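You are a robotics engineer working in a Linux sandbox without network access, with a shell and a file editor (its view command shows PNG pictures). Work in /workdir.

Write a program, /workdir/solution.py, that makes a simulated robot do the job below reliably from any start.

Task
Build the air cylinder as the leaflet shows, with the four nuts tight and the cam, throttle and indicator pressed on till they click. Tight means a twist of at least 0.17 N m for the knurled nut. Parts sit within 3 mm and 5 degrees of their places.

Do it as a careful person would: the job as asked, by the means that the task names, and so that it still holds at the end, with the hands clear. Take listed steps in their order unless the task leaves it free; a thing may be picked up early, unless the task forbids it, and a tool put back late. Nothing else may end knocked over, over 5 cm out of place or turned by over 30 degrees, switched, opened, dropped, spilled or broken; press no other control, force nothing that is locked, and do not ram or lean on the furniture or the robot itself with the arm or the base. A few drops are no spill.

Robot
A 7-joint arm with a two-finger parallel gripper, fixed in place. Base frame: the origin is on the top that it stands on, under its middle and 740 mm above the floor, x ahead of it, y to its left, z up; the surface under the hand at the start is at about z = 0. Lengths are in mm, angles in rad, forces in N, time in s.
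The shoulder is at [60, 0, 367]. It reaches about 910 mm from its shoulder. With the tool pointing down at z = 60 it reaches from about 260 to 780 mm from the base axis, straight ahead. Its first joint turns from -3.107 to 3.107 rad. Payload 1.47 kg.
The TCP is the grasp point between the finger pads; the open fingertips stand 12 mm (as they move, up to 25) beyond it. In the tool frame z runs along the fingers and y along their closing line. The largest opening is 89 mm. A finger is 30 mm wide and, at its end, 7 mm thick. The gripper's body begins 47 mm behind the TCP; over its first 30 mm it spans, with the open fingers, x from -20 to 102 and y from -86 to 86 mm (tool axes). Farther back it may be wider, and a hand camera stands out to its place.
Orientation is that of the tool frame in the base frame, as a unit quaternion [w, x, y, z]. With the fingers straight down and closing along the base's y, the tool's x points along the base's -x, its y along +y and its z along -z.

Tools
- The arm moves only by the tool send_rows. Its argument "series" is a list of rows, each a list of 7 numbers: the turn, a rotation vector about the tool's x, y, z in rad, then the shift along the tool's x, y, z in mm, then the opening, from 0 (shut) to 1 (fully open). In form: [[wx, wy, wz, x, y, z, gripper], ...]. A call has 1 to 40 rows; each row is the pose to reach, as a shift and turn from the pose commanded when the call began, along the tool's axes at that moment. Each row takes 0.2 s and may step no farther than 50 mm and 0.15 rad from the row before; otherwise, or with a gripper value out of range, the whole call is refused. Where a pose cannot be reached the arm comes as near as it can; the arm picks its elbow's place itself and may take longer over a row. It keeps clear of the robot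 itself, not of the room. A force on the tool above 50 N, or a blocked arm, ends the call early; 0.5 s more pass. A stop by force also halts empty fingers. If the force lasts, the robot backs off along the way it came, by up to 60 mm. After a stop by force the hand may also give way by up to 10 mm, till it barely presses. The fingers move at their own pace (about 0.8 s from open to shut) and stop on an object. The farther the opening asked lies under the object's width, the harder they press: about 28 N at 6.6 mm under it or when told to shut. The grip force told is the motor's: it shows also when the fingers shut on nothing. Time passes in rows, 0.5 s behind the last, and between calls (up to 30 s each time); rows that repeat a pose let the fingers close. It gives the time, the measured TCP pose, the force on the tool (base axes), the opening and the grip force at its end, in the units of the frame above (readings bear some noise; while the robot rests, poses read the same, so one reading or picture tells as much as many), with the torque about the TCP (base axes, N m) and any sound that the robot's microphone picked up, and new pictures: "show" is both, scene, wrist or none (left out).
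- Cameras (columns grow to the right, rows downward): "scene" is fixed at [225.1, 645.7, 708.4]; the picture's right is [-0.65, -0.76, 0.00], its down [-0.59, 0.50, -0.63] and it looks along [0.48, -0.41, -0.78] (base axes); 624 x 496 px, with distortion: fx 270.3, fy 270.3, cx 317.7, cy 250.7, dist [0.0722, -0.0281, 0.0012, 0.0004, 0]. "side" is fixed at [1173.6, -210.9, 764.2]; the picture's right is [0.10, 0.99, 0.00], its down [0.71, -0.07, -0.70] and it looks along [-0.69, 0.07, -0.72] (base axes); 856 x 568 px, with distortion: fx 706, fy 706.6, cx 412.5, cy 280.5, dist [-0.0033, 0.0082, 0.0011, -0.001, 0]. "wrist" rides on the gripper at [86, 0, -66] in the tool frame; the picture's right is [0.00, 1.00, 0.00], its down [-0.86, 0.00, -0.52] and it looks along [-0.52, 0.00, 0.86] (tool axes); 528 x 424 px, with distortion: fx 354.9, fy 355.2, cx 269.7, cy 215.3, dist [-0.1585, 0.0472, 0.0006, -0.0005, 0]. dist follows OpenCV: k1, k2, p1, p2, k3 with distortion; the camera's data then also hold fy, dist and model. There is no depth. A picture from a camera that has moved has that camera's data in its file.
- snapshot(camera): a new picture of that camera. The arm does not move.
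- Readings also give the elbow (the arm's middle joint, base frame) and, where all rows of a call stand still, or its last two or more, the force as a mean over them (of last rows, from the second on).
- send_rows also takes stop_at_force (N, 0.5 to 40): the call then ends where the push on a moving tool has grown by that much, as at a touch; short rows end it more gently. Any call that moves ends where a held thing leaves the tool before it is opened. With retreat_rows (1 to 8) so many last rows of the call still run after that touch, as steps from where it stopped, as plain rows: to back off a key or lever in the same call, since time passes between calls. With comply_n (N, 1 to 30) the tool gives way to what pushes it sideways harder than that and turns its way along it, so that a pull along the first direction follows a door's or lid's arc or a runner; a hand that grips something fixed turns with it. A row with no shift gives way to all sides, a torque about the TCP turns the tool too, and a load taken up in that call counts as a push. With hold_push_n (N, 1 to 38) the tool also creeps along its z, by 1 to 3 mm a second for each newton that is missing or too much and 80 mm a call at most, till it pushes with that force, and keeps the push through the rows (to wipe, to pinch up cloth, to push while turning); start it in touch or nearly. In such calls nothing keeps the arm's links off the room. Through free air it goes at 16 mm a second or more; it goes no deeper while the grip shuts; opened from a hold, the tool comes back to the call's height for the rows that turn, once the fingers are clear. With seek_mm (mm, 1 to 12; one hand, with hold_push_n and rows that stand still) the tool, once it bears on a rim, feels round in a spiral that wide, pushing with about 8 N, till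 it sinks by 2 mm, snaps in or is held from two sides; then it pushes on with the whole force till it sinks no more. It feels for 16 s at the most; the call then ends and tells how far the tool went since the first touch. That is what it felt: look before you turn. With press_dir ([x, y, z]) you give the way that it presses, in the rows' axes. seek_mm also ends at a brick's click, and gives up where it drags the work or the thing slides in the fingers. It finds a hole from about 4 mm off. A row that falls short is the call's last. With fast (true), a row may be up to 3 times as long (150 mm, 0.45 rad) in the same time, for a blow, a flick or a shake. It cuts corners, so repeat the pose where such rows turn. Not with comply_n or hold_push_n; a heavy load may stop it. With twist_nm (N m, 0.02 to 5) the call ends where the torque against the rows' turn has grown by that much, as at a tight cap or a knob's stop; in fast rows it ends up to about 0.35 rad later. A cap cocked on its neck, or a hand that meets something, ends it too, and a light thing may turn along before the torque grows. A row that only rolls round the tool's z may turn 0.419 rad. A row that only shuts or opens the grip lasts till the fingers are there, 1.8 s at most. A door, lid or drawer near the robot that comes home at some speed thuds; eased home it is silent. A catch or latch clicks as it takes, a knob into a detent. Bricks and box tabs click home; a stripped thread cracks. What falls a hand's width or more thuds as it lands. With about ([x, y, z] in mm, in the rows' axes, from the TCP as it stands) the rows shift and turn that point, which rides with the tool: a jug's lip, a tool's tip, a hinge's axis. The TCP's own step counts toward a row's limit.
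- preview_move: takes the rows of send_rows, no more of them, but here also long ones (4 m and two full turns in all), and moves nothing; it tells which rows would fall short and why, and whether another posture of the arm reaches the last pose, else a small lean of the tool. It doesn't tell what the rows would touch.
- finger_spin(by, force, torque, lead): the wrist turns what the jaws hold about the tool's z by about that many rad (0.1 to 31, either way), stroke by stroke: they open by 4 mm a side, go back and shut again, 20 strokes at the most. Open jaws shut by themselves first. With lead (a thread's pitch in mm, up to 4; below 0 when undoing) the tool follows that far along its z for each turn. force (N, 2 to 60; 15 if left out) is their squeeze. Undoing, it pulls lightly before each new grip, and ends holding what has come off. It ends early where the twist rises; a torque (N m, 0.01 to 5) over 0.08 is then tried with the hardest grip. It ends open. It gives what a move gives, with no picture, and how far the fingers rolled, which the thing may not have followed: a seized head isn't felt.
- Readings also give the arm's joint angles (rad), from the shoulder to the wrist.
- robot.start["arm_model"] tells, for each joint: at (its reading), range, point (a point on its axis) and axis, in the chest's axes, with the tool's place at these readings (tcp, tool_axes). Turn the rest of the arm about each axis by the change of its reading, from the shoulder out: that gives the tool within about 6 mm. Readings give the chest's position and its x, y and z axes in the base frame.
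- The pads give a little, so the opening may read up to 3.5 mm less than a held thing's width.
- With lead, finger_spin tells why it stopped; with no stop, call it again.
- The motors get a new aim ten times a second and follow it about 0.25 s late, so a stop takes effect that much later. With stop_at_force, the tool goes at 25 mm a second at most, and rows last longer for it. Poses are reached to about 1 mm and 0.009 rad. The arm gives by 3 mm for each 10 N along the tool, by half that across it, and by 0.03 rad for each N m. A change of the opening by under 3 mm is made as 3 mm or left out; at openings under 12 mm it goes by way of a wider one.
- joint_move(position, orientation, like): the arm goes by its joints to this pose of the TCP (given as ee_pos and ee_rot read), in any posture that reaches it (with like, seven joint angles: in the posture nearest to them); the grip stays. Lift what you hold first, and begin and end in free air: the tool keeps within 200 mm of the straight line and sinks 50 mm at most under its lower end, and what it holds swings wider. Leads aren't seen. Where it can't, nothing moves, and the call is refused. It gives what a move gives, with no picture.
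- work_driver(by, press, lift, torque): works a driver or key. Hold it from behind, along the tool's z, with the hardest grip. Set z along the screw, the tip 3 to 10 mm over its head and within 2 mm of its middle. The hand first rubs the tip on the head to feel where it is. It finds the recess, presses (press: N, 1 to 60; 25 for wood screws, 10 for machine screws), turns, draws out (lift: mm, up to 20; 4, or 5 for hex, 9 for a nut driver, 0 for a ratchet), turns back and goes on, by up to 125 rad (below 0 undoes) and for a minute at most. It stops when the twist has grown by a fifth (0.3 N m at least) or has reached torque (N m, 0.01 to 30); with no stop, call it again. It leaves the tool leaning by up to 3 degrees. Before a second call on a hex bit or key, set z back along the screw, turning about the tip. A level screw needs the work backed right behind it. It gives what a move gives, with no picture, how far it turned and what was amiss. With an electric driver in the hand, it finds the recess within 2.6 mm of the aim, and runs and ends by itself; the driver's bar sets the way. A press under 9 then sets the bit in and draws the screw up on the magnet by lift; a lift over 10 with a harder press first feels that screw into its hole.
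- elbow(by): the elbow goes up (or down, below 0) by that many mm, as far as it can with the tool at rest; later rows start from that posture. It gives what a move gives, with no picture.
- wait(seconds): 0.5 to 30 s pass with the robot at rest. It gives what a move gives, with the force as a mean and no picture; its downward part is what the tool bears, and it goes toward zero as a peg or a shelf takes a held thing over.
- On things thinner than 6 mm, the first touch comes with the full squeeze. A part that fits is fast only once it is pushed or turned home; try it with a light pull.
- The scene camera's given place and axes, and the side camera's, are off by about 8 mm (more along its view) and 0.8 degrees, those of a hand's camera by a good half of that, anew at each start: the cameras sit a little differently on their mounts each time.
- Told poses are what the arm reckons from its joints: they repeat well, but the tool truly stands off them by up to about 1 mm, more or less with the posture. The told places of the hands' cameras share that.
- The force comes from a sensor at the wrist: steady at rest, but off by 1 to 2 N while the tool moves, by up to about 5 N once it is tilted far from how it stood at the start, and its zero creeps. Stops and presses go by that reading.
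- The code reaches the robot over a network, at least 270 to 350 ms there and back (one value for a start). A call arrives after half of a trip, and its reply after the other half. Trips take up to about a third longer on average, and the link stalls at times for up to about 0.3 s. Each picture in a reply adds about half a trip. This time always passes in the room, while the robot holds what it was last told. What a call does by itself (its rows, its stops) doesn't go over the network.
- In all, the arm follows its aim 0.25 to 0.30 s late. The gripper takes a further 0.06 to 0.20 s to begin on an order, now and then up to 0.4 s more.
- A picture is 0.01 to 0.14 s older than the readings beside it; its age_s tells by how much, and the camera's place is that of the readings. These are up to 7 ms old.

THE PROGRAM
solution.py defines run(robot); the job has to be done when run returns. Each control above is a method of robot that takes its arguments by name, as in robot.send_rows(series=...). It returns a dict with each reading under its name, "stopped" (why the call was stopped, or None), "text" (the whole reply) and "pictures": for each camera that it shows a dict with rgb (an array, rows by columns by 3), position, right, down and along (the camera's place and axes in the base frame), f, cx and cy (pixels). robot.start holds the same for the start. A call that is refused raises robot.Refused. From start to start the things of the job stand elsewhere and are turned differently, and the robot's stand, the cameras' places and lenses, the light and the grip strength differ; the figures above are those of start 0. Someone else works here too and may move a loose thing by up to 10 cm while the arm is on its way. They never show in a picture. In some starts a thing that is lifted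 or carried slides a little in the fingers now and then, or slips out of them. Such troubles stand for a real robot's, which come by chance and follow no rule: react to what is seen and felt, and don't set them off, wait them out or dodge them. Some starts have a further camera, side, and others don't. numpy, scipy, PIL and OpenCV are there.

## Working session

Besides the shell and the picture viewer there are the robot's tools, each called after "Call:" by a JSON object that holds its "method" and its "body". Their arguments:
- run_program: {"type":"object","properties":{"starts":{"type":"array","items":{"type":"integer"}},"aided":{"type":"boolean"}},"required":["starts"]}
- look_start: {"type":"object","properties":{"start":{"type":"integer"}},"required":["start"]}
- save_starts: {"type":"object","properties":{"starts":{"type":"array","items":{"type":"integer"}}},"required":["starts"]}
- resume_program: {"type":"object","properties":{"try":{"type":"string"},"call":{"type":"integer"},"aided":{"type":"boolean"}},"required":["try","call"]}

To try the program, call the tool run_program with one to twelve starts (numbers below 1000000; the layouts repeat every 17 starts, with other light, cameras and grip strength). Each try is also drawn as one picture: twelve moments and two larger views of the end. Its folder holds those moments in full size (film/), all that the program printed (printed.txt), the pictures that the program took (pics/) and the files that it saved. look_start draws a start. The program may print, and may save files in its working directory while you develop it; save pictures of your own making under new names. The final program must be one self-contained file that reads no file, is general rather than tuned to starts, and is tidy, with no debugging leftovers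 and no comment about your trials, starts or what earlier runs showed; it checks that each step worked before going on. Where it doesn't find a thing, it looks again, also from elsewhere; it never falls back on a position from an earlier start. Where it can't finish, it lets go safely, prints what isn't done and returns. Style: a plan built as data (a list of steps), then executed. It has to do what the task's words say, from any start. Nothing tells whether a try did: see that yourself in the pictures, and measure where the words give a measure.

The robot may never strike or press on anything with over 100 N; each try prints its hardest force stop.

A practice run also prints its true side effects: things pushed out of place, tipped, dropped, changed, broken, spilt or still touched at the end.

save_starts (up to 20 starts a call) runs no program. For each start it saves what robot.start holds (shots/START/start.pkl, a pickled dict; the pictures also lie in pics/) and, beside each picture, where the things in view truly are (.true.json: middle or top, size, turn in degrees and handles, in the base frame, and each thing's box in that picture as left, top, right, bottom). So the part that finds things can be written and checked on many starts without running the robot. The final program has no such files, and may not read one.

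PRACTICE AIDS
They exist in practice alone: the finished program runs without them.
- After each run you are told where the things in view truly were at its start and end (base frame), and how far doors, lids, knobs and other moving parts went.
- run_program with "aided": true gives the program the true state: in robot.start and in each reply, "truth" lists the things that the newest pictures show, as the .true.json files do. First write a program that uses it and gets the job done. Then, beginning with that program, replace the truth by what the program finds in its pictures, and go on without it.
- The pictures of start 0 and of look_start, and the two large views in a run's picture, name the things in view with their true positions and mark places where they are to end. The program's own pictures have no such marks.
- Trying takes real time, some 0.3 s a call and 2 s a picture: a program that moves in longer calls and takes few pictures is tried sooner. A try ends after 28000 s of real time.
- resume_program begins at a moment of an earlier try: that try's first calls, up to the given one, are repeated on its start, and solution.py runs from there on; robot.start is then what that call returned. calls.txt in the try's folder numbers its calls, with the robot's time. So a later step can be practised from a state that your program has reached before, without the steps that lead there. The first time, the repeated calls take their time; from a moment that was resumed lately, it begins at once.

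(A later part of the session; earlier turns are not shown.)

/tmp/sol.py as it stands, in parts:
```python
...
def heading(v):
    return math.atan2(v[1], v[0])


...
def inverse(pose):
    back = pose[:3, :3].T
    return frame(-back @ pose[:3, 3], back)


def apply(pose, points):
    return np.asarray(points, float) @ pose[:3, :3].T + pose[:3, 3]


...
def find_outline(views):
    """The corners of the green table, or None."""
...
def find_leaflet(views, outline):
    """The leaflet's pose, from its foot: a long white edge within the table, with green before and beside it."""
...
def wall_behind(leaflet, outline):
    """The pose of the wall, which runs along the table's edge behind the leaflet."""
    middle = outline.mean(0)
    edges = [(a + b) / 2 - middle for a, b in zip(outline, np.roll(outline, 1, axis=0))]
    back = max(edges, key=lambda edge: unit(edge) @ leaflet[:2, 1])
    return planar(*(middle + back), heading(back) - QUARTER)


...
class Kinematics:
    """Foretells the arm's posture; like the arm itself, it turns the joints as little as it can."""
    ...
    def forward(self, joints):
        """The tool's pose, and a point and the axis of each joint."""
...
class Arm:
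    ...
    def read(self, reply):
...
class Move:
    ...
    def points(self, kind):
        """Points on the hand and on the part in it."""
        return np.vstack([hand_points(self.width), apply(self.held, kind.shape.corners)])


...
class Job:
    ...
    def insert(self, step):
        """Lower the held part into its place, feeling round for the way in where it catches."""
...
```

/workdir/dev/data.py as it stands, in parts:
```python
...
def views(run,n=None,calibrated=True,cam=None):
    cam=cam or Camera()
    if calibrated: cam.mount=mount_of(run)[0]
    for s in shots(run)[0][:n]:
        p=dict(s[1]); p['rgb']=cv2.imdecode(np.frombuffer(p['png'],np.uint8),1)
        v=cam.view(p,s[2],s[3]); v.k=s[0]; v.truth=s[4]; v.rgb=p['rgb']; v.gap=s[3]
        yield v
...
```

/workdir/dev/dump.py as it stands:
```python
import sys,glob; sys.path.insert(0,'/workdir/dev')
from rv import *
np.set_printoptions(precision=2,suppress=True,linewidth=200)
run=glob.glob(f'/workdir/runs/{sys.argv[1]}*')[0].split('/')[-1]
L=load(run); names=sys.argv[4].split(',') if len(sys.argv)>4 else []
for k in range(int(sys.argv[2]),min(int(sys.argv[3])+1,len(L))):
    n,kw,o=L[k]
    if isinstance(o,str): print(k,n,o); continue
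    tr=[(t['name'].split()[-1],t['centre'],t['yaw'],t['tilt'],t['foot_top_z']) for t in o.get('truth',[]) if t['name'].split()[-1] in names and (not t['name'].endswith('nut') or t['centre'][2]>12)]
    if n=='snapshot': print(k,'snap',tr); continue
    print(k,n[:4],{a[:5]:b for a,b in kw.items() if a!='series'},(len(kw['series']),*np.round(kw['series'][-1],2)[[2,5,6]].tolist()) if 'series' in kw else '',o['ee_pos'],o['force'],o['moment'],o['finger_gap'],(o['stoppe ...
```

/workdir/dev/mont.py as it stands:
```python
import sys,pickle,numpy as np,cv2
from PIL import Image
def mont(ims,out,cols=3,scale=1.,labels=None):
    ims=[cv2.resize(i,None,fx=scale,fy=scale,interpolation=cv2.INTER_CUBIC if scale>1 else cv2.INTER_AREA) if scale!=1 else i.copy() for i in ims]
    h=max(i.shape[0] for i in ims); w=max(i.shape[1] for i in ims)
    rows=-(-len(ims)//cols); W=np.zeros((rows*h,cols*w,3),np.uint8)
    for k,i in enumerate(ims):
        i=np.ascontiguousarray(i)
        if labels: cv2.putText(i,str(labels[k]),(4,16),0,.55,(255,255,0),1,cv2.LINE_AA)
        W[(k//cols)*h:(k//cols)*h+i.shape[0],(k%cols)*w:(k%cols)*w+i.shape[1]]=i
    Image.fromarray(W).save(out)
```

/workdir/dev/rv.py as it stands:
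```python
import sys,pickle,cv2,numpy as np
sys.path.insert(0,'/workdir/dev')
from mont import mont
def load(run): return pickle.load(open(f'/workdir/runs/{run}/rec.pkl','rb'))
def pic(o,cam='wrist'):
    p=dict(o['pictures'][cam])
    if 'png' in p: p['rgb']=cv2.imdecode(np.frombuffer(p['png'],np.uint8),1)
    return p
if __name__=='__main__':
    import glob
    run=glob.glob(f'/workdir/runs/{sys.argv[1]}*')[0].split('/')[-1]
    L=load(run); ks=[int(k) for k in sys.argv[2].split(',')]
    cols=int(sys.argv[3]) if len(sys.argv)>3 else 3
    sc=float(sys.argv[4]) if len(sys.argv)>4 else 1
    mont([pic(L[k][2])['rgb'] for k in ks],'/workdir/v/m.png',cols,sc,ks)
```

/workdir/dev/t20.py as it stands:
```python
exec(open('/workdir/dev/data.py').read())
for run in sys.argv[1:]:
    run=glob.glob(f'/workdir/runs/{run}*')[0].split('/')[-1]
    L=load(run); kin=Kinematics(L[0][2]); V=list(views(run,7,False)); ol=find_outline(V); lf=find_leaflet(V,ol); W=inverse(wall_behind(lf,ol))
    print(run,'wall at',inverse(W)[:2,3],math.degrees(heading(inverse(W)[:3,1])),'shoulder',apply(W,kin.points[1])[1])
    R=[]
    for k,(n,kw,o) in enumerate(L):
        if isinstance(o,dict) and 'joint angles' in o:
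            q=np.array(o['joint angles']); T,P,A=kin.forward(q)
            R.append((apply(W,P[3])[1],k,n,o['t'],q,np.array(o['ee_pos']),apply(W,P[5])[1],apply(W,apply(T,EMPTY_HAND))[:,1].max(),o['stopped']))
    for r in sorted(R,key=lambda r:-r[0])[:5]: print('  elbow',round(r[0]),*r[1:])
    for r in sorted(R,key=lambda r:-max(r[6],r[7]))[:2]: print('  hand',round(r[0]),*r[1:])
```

View /workdir/v/m.png

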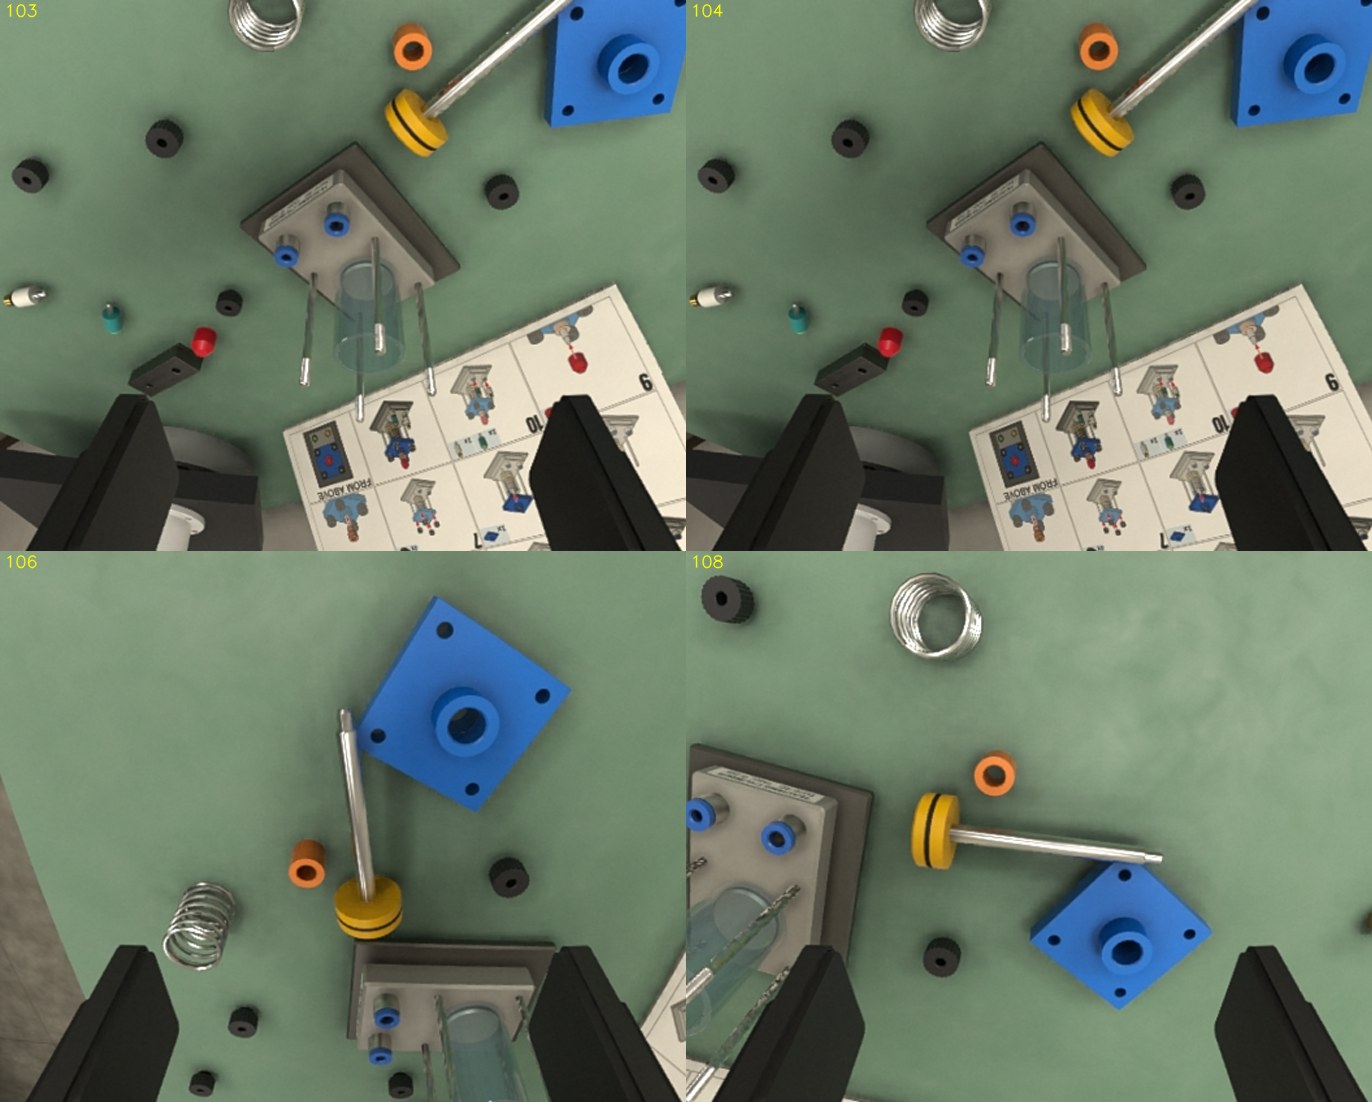

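```bash
cd /workdir && python dev/t20.py 023_start172 2>&1 | cut -c1-260; cat dev/t26.py; python - <<'E'
import sys,glob; sys.path.insert(0,'dev')
from rv import load
for d in sorted(glob.glob('runs/02[0-3]*')):
    try: L=load(d.split('/')[-1])
    except Exception as e: continue
    for k,(n,kw,o) in enumerate(L):
        if isinstance(o,dict) and ('leant' in o.get('text','') or 'blocked' in (o.get('stopped') or '')): print(d,k,n,o['ee_pos'],o.get('elbow'),[l for l in o['text'].split('\n') if 'leant' in l or 'blocked' in l])
E
```

```text
023_start172 wall at [ 133.75 -468.75] -135.0 shoulder -279.377889246805
  elbow -119 311 send_rows 804.9 [-0.04 -0.81 -0.94  2.46 -0.31  1.46 -2.05] [ 204.5 -225.5  316.2] -136.39010460047822 -71.45093666558418 stopped in row 19: the arm was blocked (forearm on something outside); the commanded pose is now the measured one
  elbow -119 312 send_rows 806.1 [-0.04 -0.81 -0.94  2.46 -0.31  1.46 -2.05] [ 204.2 -225.4  316. ] -136.11728275613032 -71.11031629726955 None
  elbow -119 313 send_rows 807.4 [-0.05 -0.82 -0.91  2.42 -0.29  1.51 -2.04] [ 204.1 -226.   336. ] -134.3830852131539 -69.9256518999496 None
  elbow -120 314 send_rows 808.7 [-0.05 -0.82 -0.91  2.42 -0.29  1.51 -2.04] [ 204.  -226.2  336. ] -134.26282360830047 -69.73602169978156 None
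  elbow -120 315 send_rows 809.9 [-0.04 -0.82 -0.88  2.37 -0.27  1.56 -2.03] [ 204.5 -225.8  356.3] -133.84572160135727 -70.11672285568656 None
  hand -257 149 send_rows 341.3 [-0.42 -0.01 -0.77  2.13  0.18  0.89 -0.95] [ 266.9 -444.7  313.1] -127.55245103215913 -20.790073626403284 None
  hand -252 273 send_rows 687.5 [ 0.1  -0.03 -1.28  2.13  0.15  0.89 -0.92] [ 267.  -444.1  314.1] -127.50210646345604 -22.44971355566841 None
exec(open('/workdir/dev/replay.py').read())
m=module(sys.argv[1]); want=[int(k) for k in sys.argv[2].split(',')]
old=m.Arm.follow
def hook(self,poses,*a,**k):
    if m.ROBOT.n+1 in want:
        q=self.joints; print('call',m.ROBOT.n+1,q)
        for p in poses:
            q2=self.kinematics.solve(p,q); print('   ',self.kinematics.polar(p),q2); q=q if q2 is None else q2
    r=old(self,poses,*a,**k)
    if m.ROBOT.n in want: print('real',self.joints)
    return r
m.Arm.follow=hook; go(m,max(want)+1)
runs/020_start148 231 send_rows [384.1, -181.7, 155.6] [7.0, -200.0, 581.0] ['the forearm leant on something, up to 42 N', 'stopped in row 15: the arm was blocked (forearm on something outside); the commanded pose is now the measured one']
runs/020_start148 232 send_rows [384.6, -186.8, 153.4] [9.0, -203.1, 578.1] ['the forearm leant on something, up to 80 N', 'stopped in row 6: the arm was blocked (forearm on something outside); the commanded pose is now the measured one']
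runs/020_start148 235 send_rows [382.2, -191.5, 156.2] [7.0, -198.9, 581.9] ['the forearm leant on something, up to 80 N', 'stopped in row 14: the arm was blocked (forearm on something outside); the commanded pose is now the measured one']
runs/020_start148 236 send_rows [380.1, -185.1, 150.3] [9.9, -202.1, 580.0] ['the forearm leant on something, up to 73 N', 'stopped in row 5: the arm was blocked (forearm on something outside); the commanded pose is now the measured one']
runs/020_start148 239 send_rows [378.9, -192.0, 151.0] [3.1, -212.0, 567.9] ['the forearm leant on something, up to 41 N', 'stopped in row 14: the arm was blocked (forearm on something outside); the commanded pose is now the measured one']
runs/020_start148 240 send_rows [378.8, -194.1, 151.3] [8.0, -203.0, 578.1] ['the forearm leant on something, up to 81 N', 'stopped in row 3: the arm was blocked (forearm on something outside); the commanded pose is now the measured one']
runs/020_start148 243 send_rows [379.1, -199.8, 153.9] [8.0, -201.9, 579.1] ['the forearm leant on something, up to 78 N', 'stopped in row 14: the arm was blocked (forearm on something outside); the commanded pose is now the measured one']
runs/020_start148 244 send_rows [377.5, -192.2, 150.8] [9.0, -201.1, 580.9] ['the forearm leant on something, up to 77 N', 'stopped in row 7: the arm was blocked (forearm on something outside); the commanded pose is now the measured one']
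runs/020_start148 247 send_rows [378.5, -198.4, 154.3] [8.0, -199.8, 581.8] ['the forearm leant on something, up to 93 N', 'stopped in row 14: the arm was blocked (forearm on something outside); the commanded pose is now the measured one']
runs/020_start148 248 send_rows [380.1, -184.9, 150.9] [3.0, -213.0, 566.8] ['the forearm leant on something, up to 35 N']
runs/020_start148 249 send_rows [378.8, -189.2, 148.4] [4.1, -213.0, 566.9] ['the forearm leant on something, up to 74 N', 'stopped in row 1: the arm was blocked (forearm on something outside); the commanded pose is now the measured one']
runs/020_start148 250 send_rows [375.3, -189.6, 148.6] [102.9, -49.0, 657.3] ['the forearm leant on something, up to 16 N']
runs/020_start148 251 send_rows [379.1, -191.6, 150.5] [10.0, -204.1, 577.9] ['the forearm leant on something, up to 88 N', 'stopped in row 14: the arm was blocked (forearm on something outside); the commanded pose is now the measured one']
runs/020_start148 252 send_rows [377.5, -187.9, 150.0] [2.9, -212.1, 568.0] ['the forearm leant on something, up to 68 N', 'stopped in row 5: the arm was blocked (forearm on something outside); the commanded pose is now the measured one']
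runs/020_start148 253 send_rows [375.6, -189.6, 149.6] [3.1, -211.0, 568.8] ['the forearm leant on something, up to 5 N']
runs/020_start148 254 send_rows [373.1, -190.8, 149.3] [103.1, -47.2, 658.0] ['the forearm leant on something, up to 5 N']
runs/020_start148 255 send_rows [376.6, -197.5, 152.0] [8.1, -203.0, 579.0] ['the forearm leant on something, up to 88 N', 'stopped in row 14: the arm was blocked (forearm on something outside); the commanded pose is now the measured one']
runs/020_start148 256 send_rows [378.3, -192.3, 151.1] [10.0, -202.0, 580.0] ['the forearm leant on something, up to 82 N', 'stopped in row 6: the arm was blocked (forearm on something outside); the commanded pose is now the measured one']
runs/020_start148 259 send_rows [378.4, -196.3, 152.4] [9.1, -204.0, 578.0] ['the forearm leant on something, up to 78 N', 'stopped in row 14: the arm was blocked; the commanded pose is now the measured one']
runs/020_start148 260 send_rows [377.5, -191.7, 150.8] [8.0, -202.8, 578.0] ['the forearm leant on something, up to 70 N', 'stopped in row 6: the arm was blocked (forearm on something outside); the commanded pose is now the measured one']
runs/020_start148 267 send_rows [380.8, -183.8, 149.3] [11.1, -202.9, 579.0] ['the forearm leant on something, up to 64 N', 'stopped in row 15: the arm was blocked (forearm on something outside); the commanded pose is now the measured one']
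runs/020_start148 268 send_rows [382.3, -184.6, 149.9] [11.1, -202.9, 579.0] ['the forearm leant on something, up to 80 N', 'stopped in row 4: the arm was blocked (forearm on something outside); the commanded pose is now the measured one']
runs/020_start148 323 send_rows [429.0, -210.8, 150.7] [26.1, -255.0, 516.9] ['the forearm leant on something, up to 32 N']
runs/020_start148 324 send_rows [428.8, -210.6, 150.1] [27.0, -255.1, 515.9] ['the forearm leant on something, up to 33 N']
runs/020_start148 325 send_rows [428.6, -210.7, 149.7] [27.0, -255.9, 515.9] ['the forearm leant on something, up to 26 N']
runs/020_start148 326 send_rows [428.4, -210.9, 148.6] [116.9, -106.0, 639.1] ['the forearm leant on something, up to 25 N']
runs/020_start148 327 send_rows [429.1, -209.9, 149.8] [26.9, -256.2, 515.1] ['the forearm leant on something, up to 25 N']
runs/020_start148 328 send_rows [429.0, -210.0, 149.5] [26.9, -256.2, 515.1] ['the forearm leant on something, up to 34 N']
runs/020_start148 329 send_rows [428.0, -209.5, 149.8] [27.0, -255.8, 516.2] ['the forearm leant on something, up to 59 N', 'stopped in row 1: the arm was blocked (forearm on something outside); the commanded pose is now the measured one']
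runs/020_start148 330 send_rows [427.0, -210.6, 148.8] [117.1, -105.0, 639.9] ['the forearm leant on something, up to 7 N']
runs/020_start148 331 send_rows [429.5, -209.6, 150.2] [27.3, -256.0, 515.1] ['the forearm leant on something, up to 32 N']
runs/020_start148 332 send_rows [429.4, -209.7, 149.9] [27.3, -256.0, 515.1] ['the forearm leant on something, up to 27 N']
runs/020_start148 333 send_rows [428.3, -210.5, 149.7] [27.3, -256.0, 515.1] ['the forearm leant on something, up to 35 N']
runs/020_start148 334 send_rows [428.7, -210.4, 149.7] [27.1, -256.1, 515.9] ['the forearm leant on something, up to 45 N', 'stopped in row 3: the arm was blocked (forearm on something outside); the commanded pose is now the measured one']
runs/020_start148 335 send_rows [428.7, -210.4, 149.6] [27.1, -256.1, 515.9] ['the forearm leant on something, up to 9 N']
runs/020_start148 336 send_rows [428.6, -209.9, 170.4] [21.9, -250.1, 523.1] ['the forearm leant on something, up to 5 N']
runs/021_start160 110 send_rows [571.8, -447.9, 34.6] [145.8, -279.1, 426.0] ['the forearm leant on something, up to 17 N']
runs/021_start160 111 send_rows [576.6, -450.2, 36.6] [144.9, -279.9, 422.0] ['the forearm leant on something, up to 40 N', 'stopped in row 7: the arm was blocked (forearm on something outside); the commanded pose is now the measured one']
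runs/021_start160 112 send_rows [577.1, -450.3, 37.1] [144.2, -280.0, 421.2] ['the forearm leant on something, up to 8 N']
runs/021_start160 113 send_rows [575.3, -450.3, 77.8] [139.9, -272.0, 457.0] ['the forearm leant on something, up to 6 N']
runs/021_start165 529 send_rows [326.9, -169.0, 87.1] [-0.9, -193.0, 585.0] ['the forearm leant on something, up to 12 N']
runs/021_start165 530 send_rows [327.4, -169.1, 87.0] [-1.8, -193.8, 584.0] ['the forearm leant on something, up to 11 N']
runs/021_start165 531 send_rows [326.1, -171.2, 86.9] [-0.9, -194.9, 584.0] ['the forearm leant on something, up to 85 N', 'stopped in row 5: the arm was blocked (forearm on something outside); the commanded pose is now the measured one']
runs/021_start165 532 send_rows [326.0, -170.9, 98.5] [-8.2, -178.0, 595.0] ['the forearm leant on something, up to 51 N']
runs/021_start165 536 send_rows [327.3, -170.8, 86.9] [-1.1, -194.2, 583.9] ['the forearm leant on something, up to 36 N']
runs/021_start165 537 send_rows [327.6, -170.6, 86.9] [-1.1, -194.2, 583.9] ['the forearm leant on something, up to 32 N']
runs/021_start165 538 send_rows [328.7, -170.7, 86.7] [-0.9, -194.9, 583.9] ['the forearm leant on something, up to 66 N', 'stopped in row 5: the arm was blocked (forearm on something outside); the commanded pose is now the measured one']
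runs/021_start165 539 send_rows [328.9, -170.0, 98.7] [-7.0, -179.0, 595.0] ['the forearm leant on something, up to 48 N']
runs/021_start165 542 send_rows [327.1, -169.8, 88.8] [-2.9, -192.0, 584.9] ['the forearm leant on something, up to 5 N']
runs/021_start165 543 send_rows [326.2, -172.1, 86.7] [-2.0, -194.4, 584.0] ['the forearm leant on something, up to 47 N']
runs/021_start165 544 send_rows [327.1, -170.9, 86.7] [-0.9, -195.0, 584.1] ['the forearm leant on something, up to 52 N']
runs/021_start165 545 send_rows [328.7, -169.9, 87.0] [-0.9, -195.0, 584.1] ['the forearm leant on something, up to 85 N', 'stopped in row 4: the arm was blocked (forearm on something outside); the commanded pose is now the measured one']
runs/021_start165 546 send_rows [328.1, -169.7, 98.0] [-8.0, -179.1, 595.1] ['the forearm leant on something, up to 53 N']
runs/021_start165 564 send_rows [324.8, -175.2, 101.6] [-20.1, -176.8, 593.1] ['the forearm leant on something, up to 83 N', 'stopped in row 16: the arm was blocked (forearm on something outside); the commanded pose is now the measured one']
runs/021_start165 566 send_rows [324.3, -175.5, 100.7] [-15.9, -177.1, 593.9] ['the forearm leant on something, up to 88 N', 'stopped in row 3: the arm was blocked (forearm on something outside); the commanded pose is now the measured one']
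runs/021_start165 567 send_rows [320.4, -180.2, 94.4] [-13.9, -181.8, 589.9] ['the forearm leant on something, up to 87 N', 'stopped in row 7: the arm was blocked (forearm on something outside); the commanded pose is now the measured one']
runs/021_start165 568 send_rows [316.5, -186.1, 90.5] [-13.2, -184.9, 589.0] ['the forearm leant on something, up to 72 N', 'stopped in row 3: the arm was blocked (forearm on something outside); the commanded pose is now the measured one']
runs/021_start165 569 send_rows [316.1, -185.6, 98.3] [-17.0, -173.9, 596.1] ['the forearm leant on something, up to 37 N']
runs/021_start165 570 send_rows [322.6, -178.7, 96.0] [-13.9, -182.1, 589.8] ['the forearm leant on something, up to 99 N', 'stopped in row 5: the arm was blocked (forearm on something outside); the commanded pose is now the measured one']
runs/021_start165 572 send_rows [319.4, -182.6, 92.8] [-13.1, -184.9, 589.2] ['the forearm leant on something, up to 87 N', 'stopped in row 3: the arm was blocked (forearm on something outside); the commanded pose is now the measured one']
runs/021_start165 573 send_rows [318.8, -185.6, 89.3] [-9.4, -187.0, 588.1] ['the forearm leant on something, up to 90 N', 'stopped in row 7: the arm was blocked (forearm on something outside); the commanded pose is now the measured one']
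runs/021_start165 574 send_rows [314.6, -193.4, 84.9] [-6.9, -190.1, 585.9] ['the forearm leant on something, up to 88 N', 'stopped in row 4: the arm was blocked (forearm on something outside); the commanded pose is now the measured one']
runs/021_start165 575 send_rows [314.2, -193.2, 98.1] [-12.9, -172.0, 599.0] ['the forearm leant on something, up to 57 N']
runs/021_start165 576 send_rows [321.9, -181.9, 94.0] [-11.9, -183.9, 589.0] ['the forearm leant on something, up to 113 N', 'stopped in row 7: the arm was blocked (forearm on something outside); the commanded pose is now the measured one']
runs/021_start165 578 send_rows [321.6, -183.0, 90.8] [-9.1, -187.9, 588.0] ['the forearm leant on something, up to 141 N', 'stopped in row 4: the arm was blocked (forearm on something outside); the commanded pose is now the measured one']
runs/021_start165 579 send_rows [320.0, -185.4, 87.7] [-6.9, -190.0, 586.0] ['the forearm leant on something, up to 87 N', 'stopped in row 6: the arm was blocked (forearm on something outside); the commanded pose is now the measured one']
runs/021_start165 580 send_rows [316.4, -191.6, 84.3] [-6.1, -191.0, 585.0] ['the forearm leant on something, up to 74 N', 'stopped in row 3: the arm was blocked (forearm on something outside); the commanded pose is now the measured one']
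runs/021_start165 581 send_rows [315.8, -191.4, 98.0] [-13.0, -172.1, 598.8] ['the forearm leant on something, up to 51 N']
runs/021_start165 604 send_rows [324.3, -179.3, 71.9] [7.9, -205.0, 577.1] ['the forearm leant on something, up to 81 N', 'stopped in row 5: the arm was blocked (forearm on something outside); the commanded pose is now the measured one']
runs/021_start165 605 send_rows [323.9, -179.4, 98.7] [-6.8, -169.8, 602.0] ['the forearm leant on something, up to 47 N']
runs/021_start165 611 send_rows [325.0, -172.4, 74.6] [11.0, -204.9, 577.0] ['the forearm leant on something, up to 75 N', 'stopped in row 5: the arm was blocked (forearm on something outside); the commanded pose is now the measured one']
runs/023_start172 311 send_rows [204.5, -225.5, 316.2] [-133.0, -33.8, 591.1] ['the forearm leant on something, up to 51 N', 'stopped in row 19: the arm was blocked (forearm on something outside); the commanded pose is now the measured one']
runs/023_start172 312 send_rows [204.2, -225.4, 316.0] [-133.0, -33.8, 591.1] ['the forearm leant on something, up to 12 N']
runs/023_start172 313 send_rows [204.1, -226.0, 336.0] [-134.1, -31.9, 591.0] ['the forearm leant on something, up to 28 N']
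runs/023_start172 314 send_rows [204.0, -226.2, 336.0] [-133.1, -32.9, 591.1] ['the forearm leant on something, up to 13 N']
runs/023_start172 315 send_rows [204.5, -225.8, 356.3] [-133.1, -32.1, 591.0] ['the forearm leant on something, up to 16 N']
```

```bash
cd /workdir && cat dev/data.py | head -40; cat > dev/t28.py <<'E'
exec(open('/workdir/dev/data.py').read())
import pickle
out=[]
for d in sorted(glob.glob('/workdir/runs/02[0-3]*')+glob.glob('/workdir/runs/019*')):
    run=d.split('/')[-1]
    try:
        L=load(run); kin=Kinematics(L[0][2]); V=list(views(run,7,False)); ol=find_outline(V); lf=find_leaflet(V,ol); W=inverse(wall_behind(lf,ol))
    except Exception as e: print(run,'skip',e); continue
    n=inverse(W)[:3,1]; sh=apply(W,kin.points[1])[1]
    print(run,'wall dir',round(math.degrees(heading(n))),'shoulder',round(sh),'leaflet foot to wall',round(apply(W,lf[:3,3])[1]), 'leaflet dir', round(math.degrees(heading(lf[:3,1]))),flush=True)
    for k,(nm,kw,o) in enumerate(L):
        if isinstance(o,dict) and 'joint angles' in o and nm!='snapshot':
            q=np.array(o['joint angles']); T,P,A=kin.forward(q)
            third=np.cross(A[3],A[4])
            out.append((run,k,apply(W,P[3])[1],n@A[3],n@A[4],n@third,'leant' in o['text'],'blocked' in (o['stopped'] or ''),q,apply(W,P[5])[1],(P[4]-P[3])@third,(P[5]-P[3])@A[4],(P[5]-P[3])@A[3]))
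pickle.dump(out,open('/tmp/wall.pkl','wb'))
E
python dev/t28.py; python - <<'E'
import pickle,numpy as np
np.set_printoptions(precision=2,suppress=True,linewidth=200)
o=pickle.load(open('/tmp/wall.pkl','rb'))
print(o[0][10:])
print('blocked')
for r in o:
    if r[7]: print(r[0],r[1],round(r[2]),np.array(r[3:6]),round(r[9]))
print('free')
for r in sorted([r for r in o if not r[6]],key=lambda r:-r[2])[:400:8]: print(r[0],r[1],round(r[2]),np.array(r[3:6]),round(r[9]))
E
```

```text
"""Offline views of recorded runs, with a calibrated mount and the truth."""
import sys,os,pickle,glob,time
sys.path.insert(0,'/workdir/dev')
from rv import load,pic,mont
SRC=os.environ.get('SRC','p1_geom p2_shape p3_view p4_find p5_arm p6_plan p7_look p8_job').split()
for n in SRC: exec(compile(open(f'/workdir/src/{n}.py').read(),f'/workdir/src/{n}.py','exec'))
np.set_printoptions(precision=2,suppress=True,linewidth=200)
def note(*a): pass
RUNS=['016_start0','016_start3']+[f'018_start{s}' for s in (102,*range(104,115))]
def tname(t): return t['name'].split()[-1]
def tpose(t):
    x,y,_=t['centre']; P=planar(x,y,math.radians(t['yaw']))
    if tname(t)=='base': return P@planar(0,15)
    if tname(t)=='leaflet': return P@planar(0,-96)
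    k=KINDS[tname(t)]; tilt=math.radians(min(k.tilts,key=lambda d:abs(d-t['tilt'])))
    return k.resting((x,y,t['foot_top_z'][0] if t['foot_top_z'][0]>3 else 0),math.radians(t['yaw']),tilt)
def shots(run):
    """light list of (k, picture with png, tcp, gap, truth), and the start"""
    f=f'/workdir/cache/{run}_s.pkl'
    if os.path.exists(f): return pickle.load(open(f,'rb'))
    L=load(run); out=[]
    for k,(n,kw,o) in enumerate(L):
        if not isinstance(o,dict): continue
        if 'ee_pos' in o: last=o
        if n=='snapshot': out.append((k,o['pictures']['wrist'],np.array(last['ee_pos']),last['finger_gap'],o.get('truth')))
    start={k:v for k,v in L[0][2].items() if k!='pictures'}
    pickle.dump((out,start),open(f,'wb')); return out,start
def views(run,n=None,calibrated=True,cam=None):
    cam=cam or Camera()
    if calibrated: cam.mount=mount_of(run)[0]
    for s in shots(run)[0][:n]:
        p=dict(s[1]); p['rgb']=cv2.imdecode(np.frombuffer(p['png'],np.uint8),1)
        v=cam.view(p,s[2],s[3]); v.k=s[0]; v.truth=s[4]; v.rgb=p['rgb']; v.gap=s[3]
        yield v
class R_: pass
def mkjob(run):
    r=R_(); r.start=shots(run)[1]; return Job(r)
def mount_of(run): return pickle.load(open(f'/workdir/cache/{run}_mount.pkl','rb'))
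PAL=dict(table=(0,70,0),glass=(0,200,255),blue=(0,0,255),teal=(0,255,170),red=(255,0,0),yellow=(255,255,0),orange=(255,128,0),bronze=(150,80,60),grey=(140,140,140),dark=(110,0,130),white=(255,255,255))
def labels(v):
019_start119 wall dir -135 shoulder -318 leaflet foot to wall -234 leaflet dir -125
019_start120 wall dir -90 shoulder -285 leaflet foot to wall -247 leaflet dir -86
019_start124 wall dir -135 shoulder -375 leaflet foot to wall -231 leaflet dir -137
019_start126 wall dir -135 shoulder -477 leaflet foot to wall -237 leaflet dir -130
019_start128 wall dir -136 shoulder -275 leaflet foot to wall -230 leaflet dir -142
019_start133 wall dir -90 shoulder -325 leaflet foot to wall -280 leaflet dir -106
020_start136 wall dir -134 shoulder -338 leaflet foot to wall -244 leaflet dir -125
020_start144 wall dir -90 shoulder -435 leaflet foot to wall -279 leaflet dir -86
020_start148 wall dir -135 shoulder -281 leaflet foot to wall -276 leaflet dir -129
020_start149 wall dir -135 shoulder -431 leaflet foot to wall -265 leaflet dir -131
020_start150 wall dir -90 shoulder -325 leaflet foot to wall -272 leaflet dir -106
020_start152 wall dir -134 shoulder -382 leaflet foot to wall -230 leaflet dir -137
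021_start154 wall dir -90 shoulder -275 leaflet foot to wall -236 leaflet dir -86
021_start155 wall dir -135 shoulder -262 leaflet foot to wall -221 leaflet dir -132
021_start156 wall dir -137 shoulder -349 leaflet foot to wall -234 leaflet dir -138
021_start157 wall dir -135 shoulder -474 leaflet foot to wall -227 leaflet dir -128
021_start158 wall dir -135 shoulder -378 leaflet foot to wall -232 leaflet dir -138
021_start159 wall dir -91 shoulder -316 leaflet foot to wall -228 leaflet dir -90
021_start160 wall dir -135 shoulder -486 leaflet foot to wall -240 leaflet dir -130
021_start162 wall dir -135 shoulder -272 leaflet foot to wall -226 leaflet dir -141
021_start163 wall dir -135 shoulder -407 leaflet foot to wall -237 leaflet dir -134
021_start164 wall dir -90 shoulder -235 leaflet foot to wall -251 leaflet dir -90
021_start165 wall dir -135 shoulder -278 leaflet foot to wall -276 leaflet dir -129
021_start168 wall dir -135 shoulder -424 leaflet foot to wall -255 leaflet dir -138
022_start0 skip [Errno 2] No such file or directory: '/workdir/runs/022_start0/rec.pkl'
023_start170 wall dir -135 shoulder -318 leaflet foot to wall -236 leaflet dir -125
023_start172 wall dir -135 shoulder -279 leaflet foot to wall -223 leaflet dir -133
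023_start174 wall dir -135 shoulder -466 leaflet foot to wall -226 leaflet dir -128
023_start177 wall dir -134 shoulder -477 leaflet foot to wall -229 leaflet dir -130
023_start180 wall dir -135 shoulder -424 leaflet foot to wall -254 leaflet dir -135
023_start182 wall dir -135 shoulder -276 leaflet foot to wall -276 leaflet dir -129
023_start185 wall dir -134 shoulder -417 leaflet foot to wall -250 leaflet dir -138
023_start186 wall dir -135 shoulder -382 leaflet foot to wall -227 leaflet dir -137
(np.float64(-77.57497093814071), np.float64(342.47369728974184), np.float64(-0.019740397773038054))
blocked
020_start148 231 -101 [-0.72 -0.67 -0.19] -315
020_start148 232 -100 [-0.71 -0.67 -0.2 ] -315
020_start148 235 -102 [-0.72 -0.66 -0.2 ] -312
020_start148 236 -102 [-0.72 -0.67 -0.19] -316
020_start148 239 -90 [-0.68 -0.7  -0.22] -312
020_start148 240 -99 [-0.71 -0.67 -0.2 ] -313
020_start148 243 -100 [-0.72 -0.66 -0.21] -311
020_start148 244 -103 [-0.73 -0.66 -0.2 ] -313
020_start148 247 -103 [-0.73 -0.66 -0.2 ] -311
020_start148 249 -90 [-0.68 -0.7  -0.22] -312
020_start148 251 -101 [-0.72 -0.67 -0.2 ] -315
020_start148 252 -90 [-0.68 -0.7  -0.22] -314
020_start148 255 -100 [-0.72 -0.67 -0.21] -312
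020_start148 256 -102 [-0.72 -0.67 -0.19] -316
020_start148 259 -100 [-0.71 -0.68 -0.19] -317
020_start148 260 -100 [-0.71 -0.67 -0.2 ] -315
020_start148 267 -102 [-0.72 -0.67 -0.19] -316
020_start148 268 -102 [-0.72 -0.67 -0.19] -316
020_start148 329 -76 [-0.52 -0.8  -0.31] -325
020_start148 334 -76 [-0.52 -0.8  -0.31] -324
021_start160 111 -347 [-0.7  -0.53 -0.48] -491
021_start165 531 -98 [-0.8  -0.58 -0.19] -280
021_start165 538 -98 [-0.8  -0.58 -0.19] -281
021_start165 545 -98 [-0.8  -0.58 -0.18] -281
021_start165 564 -97 [-0.79 -0.56 -0.24] -271
021_start165 566 -99 [-0.8  -0.56 -0.23] -272
021_start165 567 -97 [-0.79 -0.56 -0.25] -269
021_start165 568 -97 [-0.79 -0.56 -0.25] -268
021_start165 570 -97 [-0.79 -0.56 -0.24] -271
021_start165 572 -97 [-0.79 -0.56 -0.24] -270
021_start165 573 -97 [-0.79 -0.56 -0.24] -270
021_start165 574 -97 [-0.79 -0.56 -0.26] -267
021_start165 576 -97 [-0.79 -0.56 -0.23] -272
021_start165 578 -97 [-0.79 -0.56 -0.23] -273
021_start165 579 -97 [-0.79 -0.56 -0.23] -271
021_start165 580 -97 [-0.79 -0.56 -0.24] -269
021_start165 604 -98 [-0.8  -0.56 -0.23] -273
021_start165 611 -99 [-0.8  -0.57 -0.18] -282
023_start172 311 -119 [-0.81 -0.18 -0.56] -136
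free
020_start148 319 -78 [-0.54 -0.78 -0.31] -322
020_start148 312 -83 [-0.57 -0.77 -0.29] -324
020_start148 263 -100 [-0.71 -0.67 -0.2 ] -315
020_start148 245 -102 [-0.73 -0.66 -0.2 ] -311
021_start154 0 -104 [-0.77 -0.52 -0.37] -254
021_start155 836 -112 [-0.85 -0.46 -0.25] -251
020_start136 188 -117 [-0.28 -0.94  0.18] -454
023_start172 303 -130 [-0.81 -0.34 -0.48] -210
021_start155 646 -135 [-0.63 -0.76  0.17] -408
020_start148 184 -139 [-0.67 -0.74 -0.07] -387
021_start165 525 -141 [-0.88 -0.41 -0.25] -261
020_start148 201 -146 [-0.69 -0.72 -0.06] -387
020_start136 314 -147 [-0.15 -0.92  0.36] -491
020_start136 394 -150 [-0.16 -0.92  0.36] -493
021_start164 496 -155 [-0.91 -0.42 -0.03] -297
021_start163 577 -159 [-0.55 -0.52 -0.65] -286
020_start148 2 -166 [-0.54 -0.84  0.04] -456
020_start148 45 -170 [-0.84 -0.54 -0.04] -353
021_start163 574 -171 [-0.61 -0.49 -0.62] -293
021_start164 0 -177 [-0.26 -0.89  0.38] -510
023_start182 17 -182 [-0.58 -0.81 -0.05] -456
021_start165 17 -184 [-0.56 -0.83 -0.05] -463
020_start150 103 -187 [-0.76 -0.38 -0.53] -276
021_start168 115 -188 [-0.08 -0.98  0.16] -537
021_start163 506 -190 [-0.59 -0.33 -0.74] -247
023_start172 255 -192 [-0.95 -0.1  -0.3 ] -203
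020_start148 142 -194 [-0.88 -0.47  0.02] -357
020_start148 143 -196 [-0.88 -0.47  0.03] -359
021_start168 281 -197 [-0.24 -0.96  0.16] -538
021_start155 843 -199 [ 0.43 -0.83  0.37] -511
021_start155 661 -200 [ 0.43 -0.82  0.37] -511
021_start168 455 -202 [-0.25 -0.95  0.17] -541
021_start163 504 -204 [-0.63 -0.31 -0.71] -253
021_start155 658 -205 [ 0.43 -0.8   0.42] -511
021_start163 502 -208 [-0.64 -0.3  -0.71] -255
021_start155 570 -210 [ 0.46 -0.8   0.39] -514
021_start162 15 -212 [-0.61 -0.79 -0.  ] -483
020_start148 87 -214 [-0.93 -0.32 -0.2 ] -309
023_start182 15 -216 [-0.61 -0.79 -0.  ] -486
021_start165 634 -218 [-0.98 -0.18 -0.09] -272
020_start148 8 -222 [-0.72 -0.69 -0.02] -457
021_start154 17 -226 [-0.98 -0.17 -0.12] -275
023_start174 161 -227 [-0.47 -0.55 -0.69] -364
021_start155 13 -229 [-0.65 -0.76  0.01] -489
023_start172 299 -230 [-0.74 -0.64 -0.23] -431
021_start168 421 -231 [-0.13 -0.93  0.36] -576
020_start152 506 -232 [-0.85 -0.43 -0.3 ] -356
023_start182 449 -232 [-0.93 -0.35  0.08] -357
020_start136 150 -233 [-0.9  -0.42  0.11] -385
020_start150 353 -235 [-0.68 -0.48  0.55] -442
```

```bash
cd /workdir && python dev/dump.py 023_start180 333 390 nut | grep snap | cut -c1-330; python dev/rv.py 023_start180 336,337,339,380,382,384 3 0.9
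```

```text
336 snap [('nut', [371.0, -271.0, 127.0], 50.0, 0, [118.0, 135.0])]
337 snap [('nut', [371.0, -271.0, 127.0], 50.0, 0, [118.0, 135.0])]
339 snap [('nut', [371.0, -271.0, 127.0], 50.0, 0, [118.0, 135.0])]
341 snap [('nut', [371.0, -271.0, 127.0], 50.0, 0, [118.0, 135.0])]
343 snap [('nut', [371.0, -271.0, 127.0], 50.0, 0, [118.0, 135.0])]
345 snap [('nut', [371.0, -271.0, 127.0], 50.0, 0, [118.0, 135.0])]
347 snap [('nut', [371.0, -271.0, 127.0], 50.0, 0, [118.0, 135.0])]
350 snap [('nut', [371.0, -271.0, 127.0], 50.0, 0, [118.0, 135.0])]
353 snap [('nut', [371.0, -271.0, 127.0], 50.0, 0, [118.0, 135.0])]
355 snap [('nut', [371.0, -271.0, 127.0], 50.0, 0, [118.0, 135.0])]
357 snap [('nut', [371.0, -271.0, 127.0], 50.0, 0, [118.0, 135.0])]
361 snap [('nut', [371.0, -271.0, 127.0], 50.0, 0, [118.0, 135.0])]
363 snap [('nut', [371.0, -271.0, 127.0], 50.0, 0, [118.0, 135.0])]
365 snap [('nut', [371.0, -271.0, 127.0], 50.0, 0, [118.0, 135.0])]
367 snap [('nut', [371.0, -271.0, 127.0], 50.0, 0, [118.0, 135.0])]
368 snap [('nut', [371.0, -271.0, 127.0], 50.0, 0, [118.0, 135.0])]
370 snap [('nut', [371.0, -271.0, 127.0], 50.0, 0, [118.0, 135.0])]
372 snap [('nut', [371.0, -271.0, 127.0], 50.0, 0, [118.0, 135.0])]
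374 snap [('nut', [371.0, -271.0, 127.0], 50.0, 0, [118.0, 135.0])]
376 snap [('nut', [371.0, -271.0, 127.0], 50.0, 0, [118.0, 135.0])]
378 snap [('nut', [371.0, -271.0, 127.0], 50.0, 0, [118.0, 135.0])]
380 snap [('nut', [371.0, -271.0, 127.0], 50.0, 0, [118.0, 135.0])]
382 snap [('nut', [371.0, -271.0, 127.0], 50.0, 0, [118.0, 135.0])]
384 snap [('nut', [371.0, -271.0, 127.0], 50.0, 0, [118.0, 135.0])]
386 snap [('nut', [371.0, -271.0, 127.0], 50.0, 0, [118.0, 135.0])]
388 snap [('nut', [371.0, -271.0, 127.0], 50.0, 0, [118.0, 135.0])]
```

View /workdir/v/m.png

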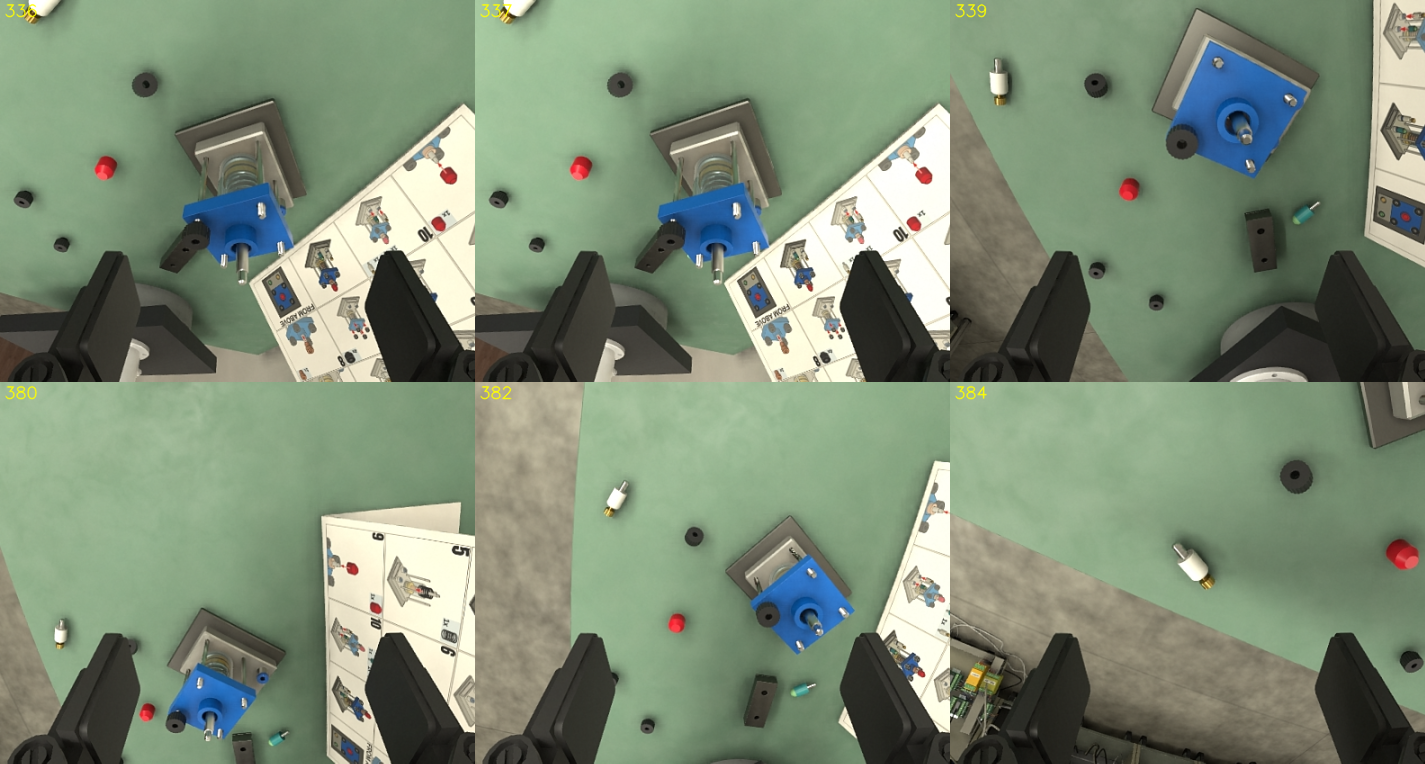

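```bash
cd /workdir && grep stock runs/023_start180/notes.txt | cut -c1-260; ls runs/023_start180; python - <<'E'
import sys; sys.path.insert(0,'dev')
from rv import load
L=load('023_start180')
for k in (0,20,326,336,339,382,384,470):
    o=L[k][2]
    if isinstance(o,dict) and o.get('truth'): print(k,[(t['name'].split()[-1],[round(c) for c in t['centre']],t['tilt']) for t in o['truth'] if t['name'].split()[-1] in('nut','bush','throttle','cam')])
E
```

```text
[28 t=54 rt=51 cpu=7] stock holder [(array([ 187., -165.,    9.]), array([1.24, 0.74, 0.92, 9.  ])), (array([ 600., -287.,    9.]), array([0.75, 0.56, 0.34, 6.  ]))]
[28 t=54 rt=51 cpu=7] stock cap [(array([ 717., -403.,   17.]), array([1.36, 0.92, 0.93, 2.  ]))]
[28 t=54 rt=52 cpu=7] stock piston [(array([ 477., -437.,   64.]), array([1.22, 0.84, 0.75, 4.  ]))]
[28 t=54 rt=53 cpu=8] stock cam [(array([ 370., -143.,   12.]), array([1.21, 0.82, 0.73, 6.  ]))]
[28 t=54 rt=53 cpu=8] stock sleeve [(array([ 505., -493.,   10.]), array([1.13, 0.7 , 0.83, 4.  ]))]
[28 t=54 rt=54 cpu=8] stock barrel [(array([ 624., -477.,   35.]), array([1.25, 0.88, 0.75, 3.  ]))]
[28 t=54 rt=56 cpu=9] stock indicator [(array([ 168., -232.,    8.]), array([1.07, 0.76, 0.57, 7.  ]))]
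[28 t=54 rt=64 cpu=12] stock throttle [(array([ 456., -239.,    9.]), array([1.22, 0.83, 0.72, 8.  ])), (array([ 353., -534.,    9.]), array([0.7 , 0.51, 0.43, 2.  ]))]
[28 t=54 rt=64 cpu=13] stock bush [(array([ 622., -568.,   12.]), array([1.26, 0.84, 0.83, 3.  ]))]
[28 t=54 rt=66 cpu=13] stock spring [(array([ 588., -275.,   21.]), array([1.25, 0.86, 0.72, 6.  ]))]
[28 t=54 rt=71 cpu=15] stock nut [(array([350.,  -1.,   9.]), array([1.29, 0.82, 0.88, 6.  ])), (array([ 274., -159.,    9.]), array([1.26, 0.78, 0.9 , 8.  ])), (array([247.,  12.,   9.]), array([1.25, 0.78, 0.88, 7.  ])), (array([293., -98.,   9.]), array([1.
calls.txt
film
film.png
notes.txt
pics
printed.txt
rec.pkl
solution.py
0 [('bush', [623, -571, 12], 0), ('nut', [274, -160, 9], 0), ('nut', [294, -99, 9], 0), ('nut', [351, -2, 9], 0), ('nut', [248, 11, 9], 0), ('cam', [370, -144, 12], 0), ('throttle', [456, -240, 9], 90)]
20 [('bush', [623, -571, 12], 0), ('nut', [274, -160, 9], 0), ('nut', [294, -99, 9], 0), ('nut', [351, -2, 9], 0), ('nut', [248, 11, 9], 0), ('cam', [370, -144, 12], 0), ('throttle', [456, -240, 9], 90)]
326 [('bush', [623, -571, 12], 0), ('nut', [371, -271, 127], 0), ('nut', [294, -99, 9], 0), ('nut', [351, -2, 9], 0), ('nut', [248, 11, 9], 0), ('cam', [370, -144, 12], 0), ('throttle', [456, -221, 9], 90)]
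336 [('bush', [623, -571, 12], 0), ('nut', [371, -271, 127], 0), ('nut', [454, -234, 10], 45), ('nut', [351, -2, 9], 0), ('nut', [248, 11, 9], 0), ('cam', [370, -144, 12], 0), ('throttle', [549, -186, 9], 90)]
339 [('bush', [623, -571, 12], 0), ('nut', [371, -271, 127], 0), ('nut', [454, -234, 10], 45), ('nut', [351, -2, 9], 0), ('nut', [248, 11, 9], 0), ('cam', [370, -144, 12], 0), ('throttle', [549, -186, 9], 90)]
382 [('bush', [623, -571, 12], 0), ('nut', [371, -271, 127], 0), ('nut', [454, -234, 10], 45), ('nut', [351, -2, 9], 0), ('nut', [248, 11, 9], 0), ('cam', [370, -144, 12], 0), ('throttle', [549, -186, 9], 90)]
384 [('bush', [623, -571, 12], 0), ('nut', [371, -271, 127], 0), ('nut', [454, -234, 10], 45), ('nut', [351, -2, 9], 0), ('nut', [248, 11, 9], 0), ('cam', [370, -144, 12], 0), ('throttle', [549, -186, 9], 90)]
470 [('bush', [623, -571, 12], 0), ('nut', [371, -271, 127], 0), ('nut', [454, -234, 10], 45), ('nut', [351, -2, 9], 0), ('nut', [248, 11, 9], 0), ('cam', [370, -144, 12], 0), ('throttle', [548, -187, 8], 90)]
```

```bash
cd /workdir && cat dev/ed.py; python - <<'E'
import re,glob
# merit of close checks in run 023
for f in sorted(glob.glob('runs/02[13]*/notes.txt')):
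    for l in open(f):
        m=re.match(r'\[(\d+) .*?\] examined (\w+) \[(.*?)\].*?\[\(array\(\[(.*?)\]\), ([\d.]+), \(np.float64\(([\d.]+)\)',l)
        if m and float(m[6])<0.9: print(f.split('/')[1],m[1],m[2],m[4],round(float(m[5]),2),round(float(m[6]),2))
E
```

```text
def edit(path,*pairs):
    path='/workdir/'+path; s=open(path).read()
    for a,b in pairs:
        assert s.count(a)==1,(s.count(a),a)
        s=s.replace(a,b)
    open(path,'w').write(s)
def between(path,a,b,new):
    path='/workdir/'+path; s=open(path).read(); assert s.count(a)==1,(s.count(a),a)
    i=s.index(a); j=s.index(b,i+1) if b else len(s)
    open(path,'w').write(s[:i]+new+s[j:])
021_start154 279 nut 1010.7 , -262.34,   10.4  0.82 0.69
023_start170 143 spring  678.37, -323.75,   17.6  1.57 0.89
023_start170 171 spring  632.33, -295.54,   17.6  1.57 0.82
023_start177 295 spring  233.84, -300.76,   17.6  1.57 0.88
023_start180 345 nut  293.82, -346.19,  108.3  0.82 0.5
023_start180 357 nut  313.13, -328.14,   38.25 1.57 0.57
023_start180 386 nut  545.07, -185.25,    8.5  0.0 0.72
023_start180 412 nut  546.31, -187.19,   10.4  0.82 0.57
```

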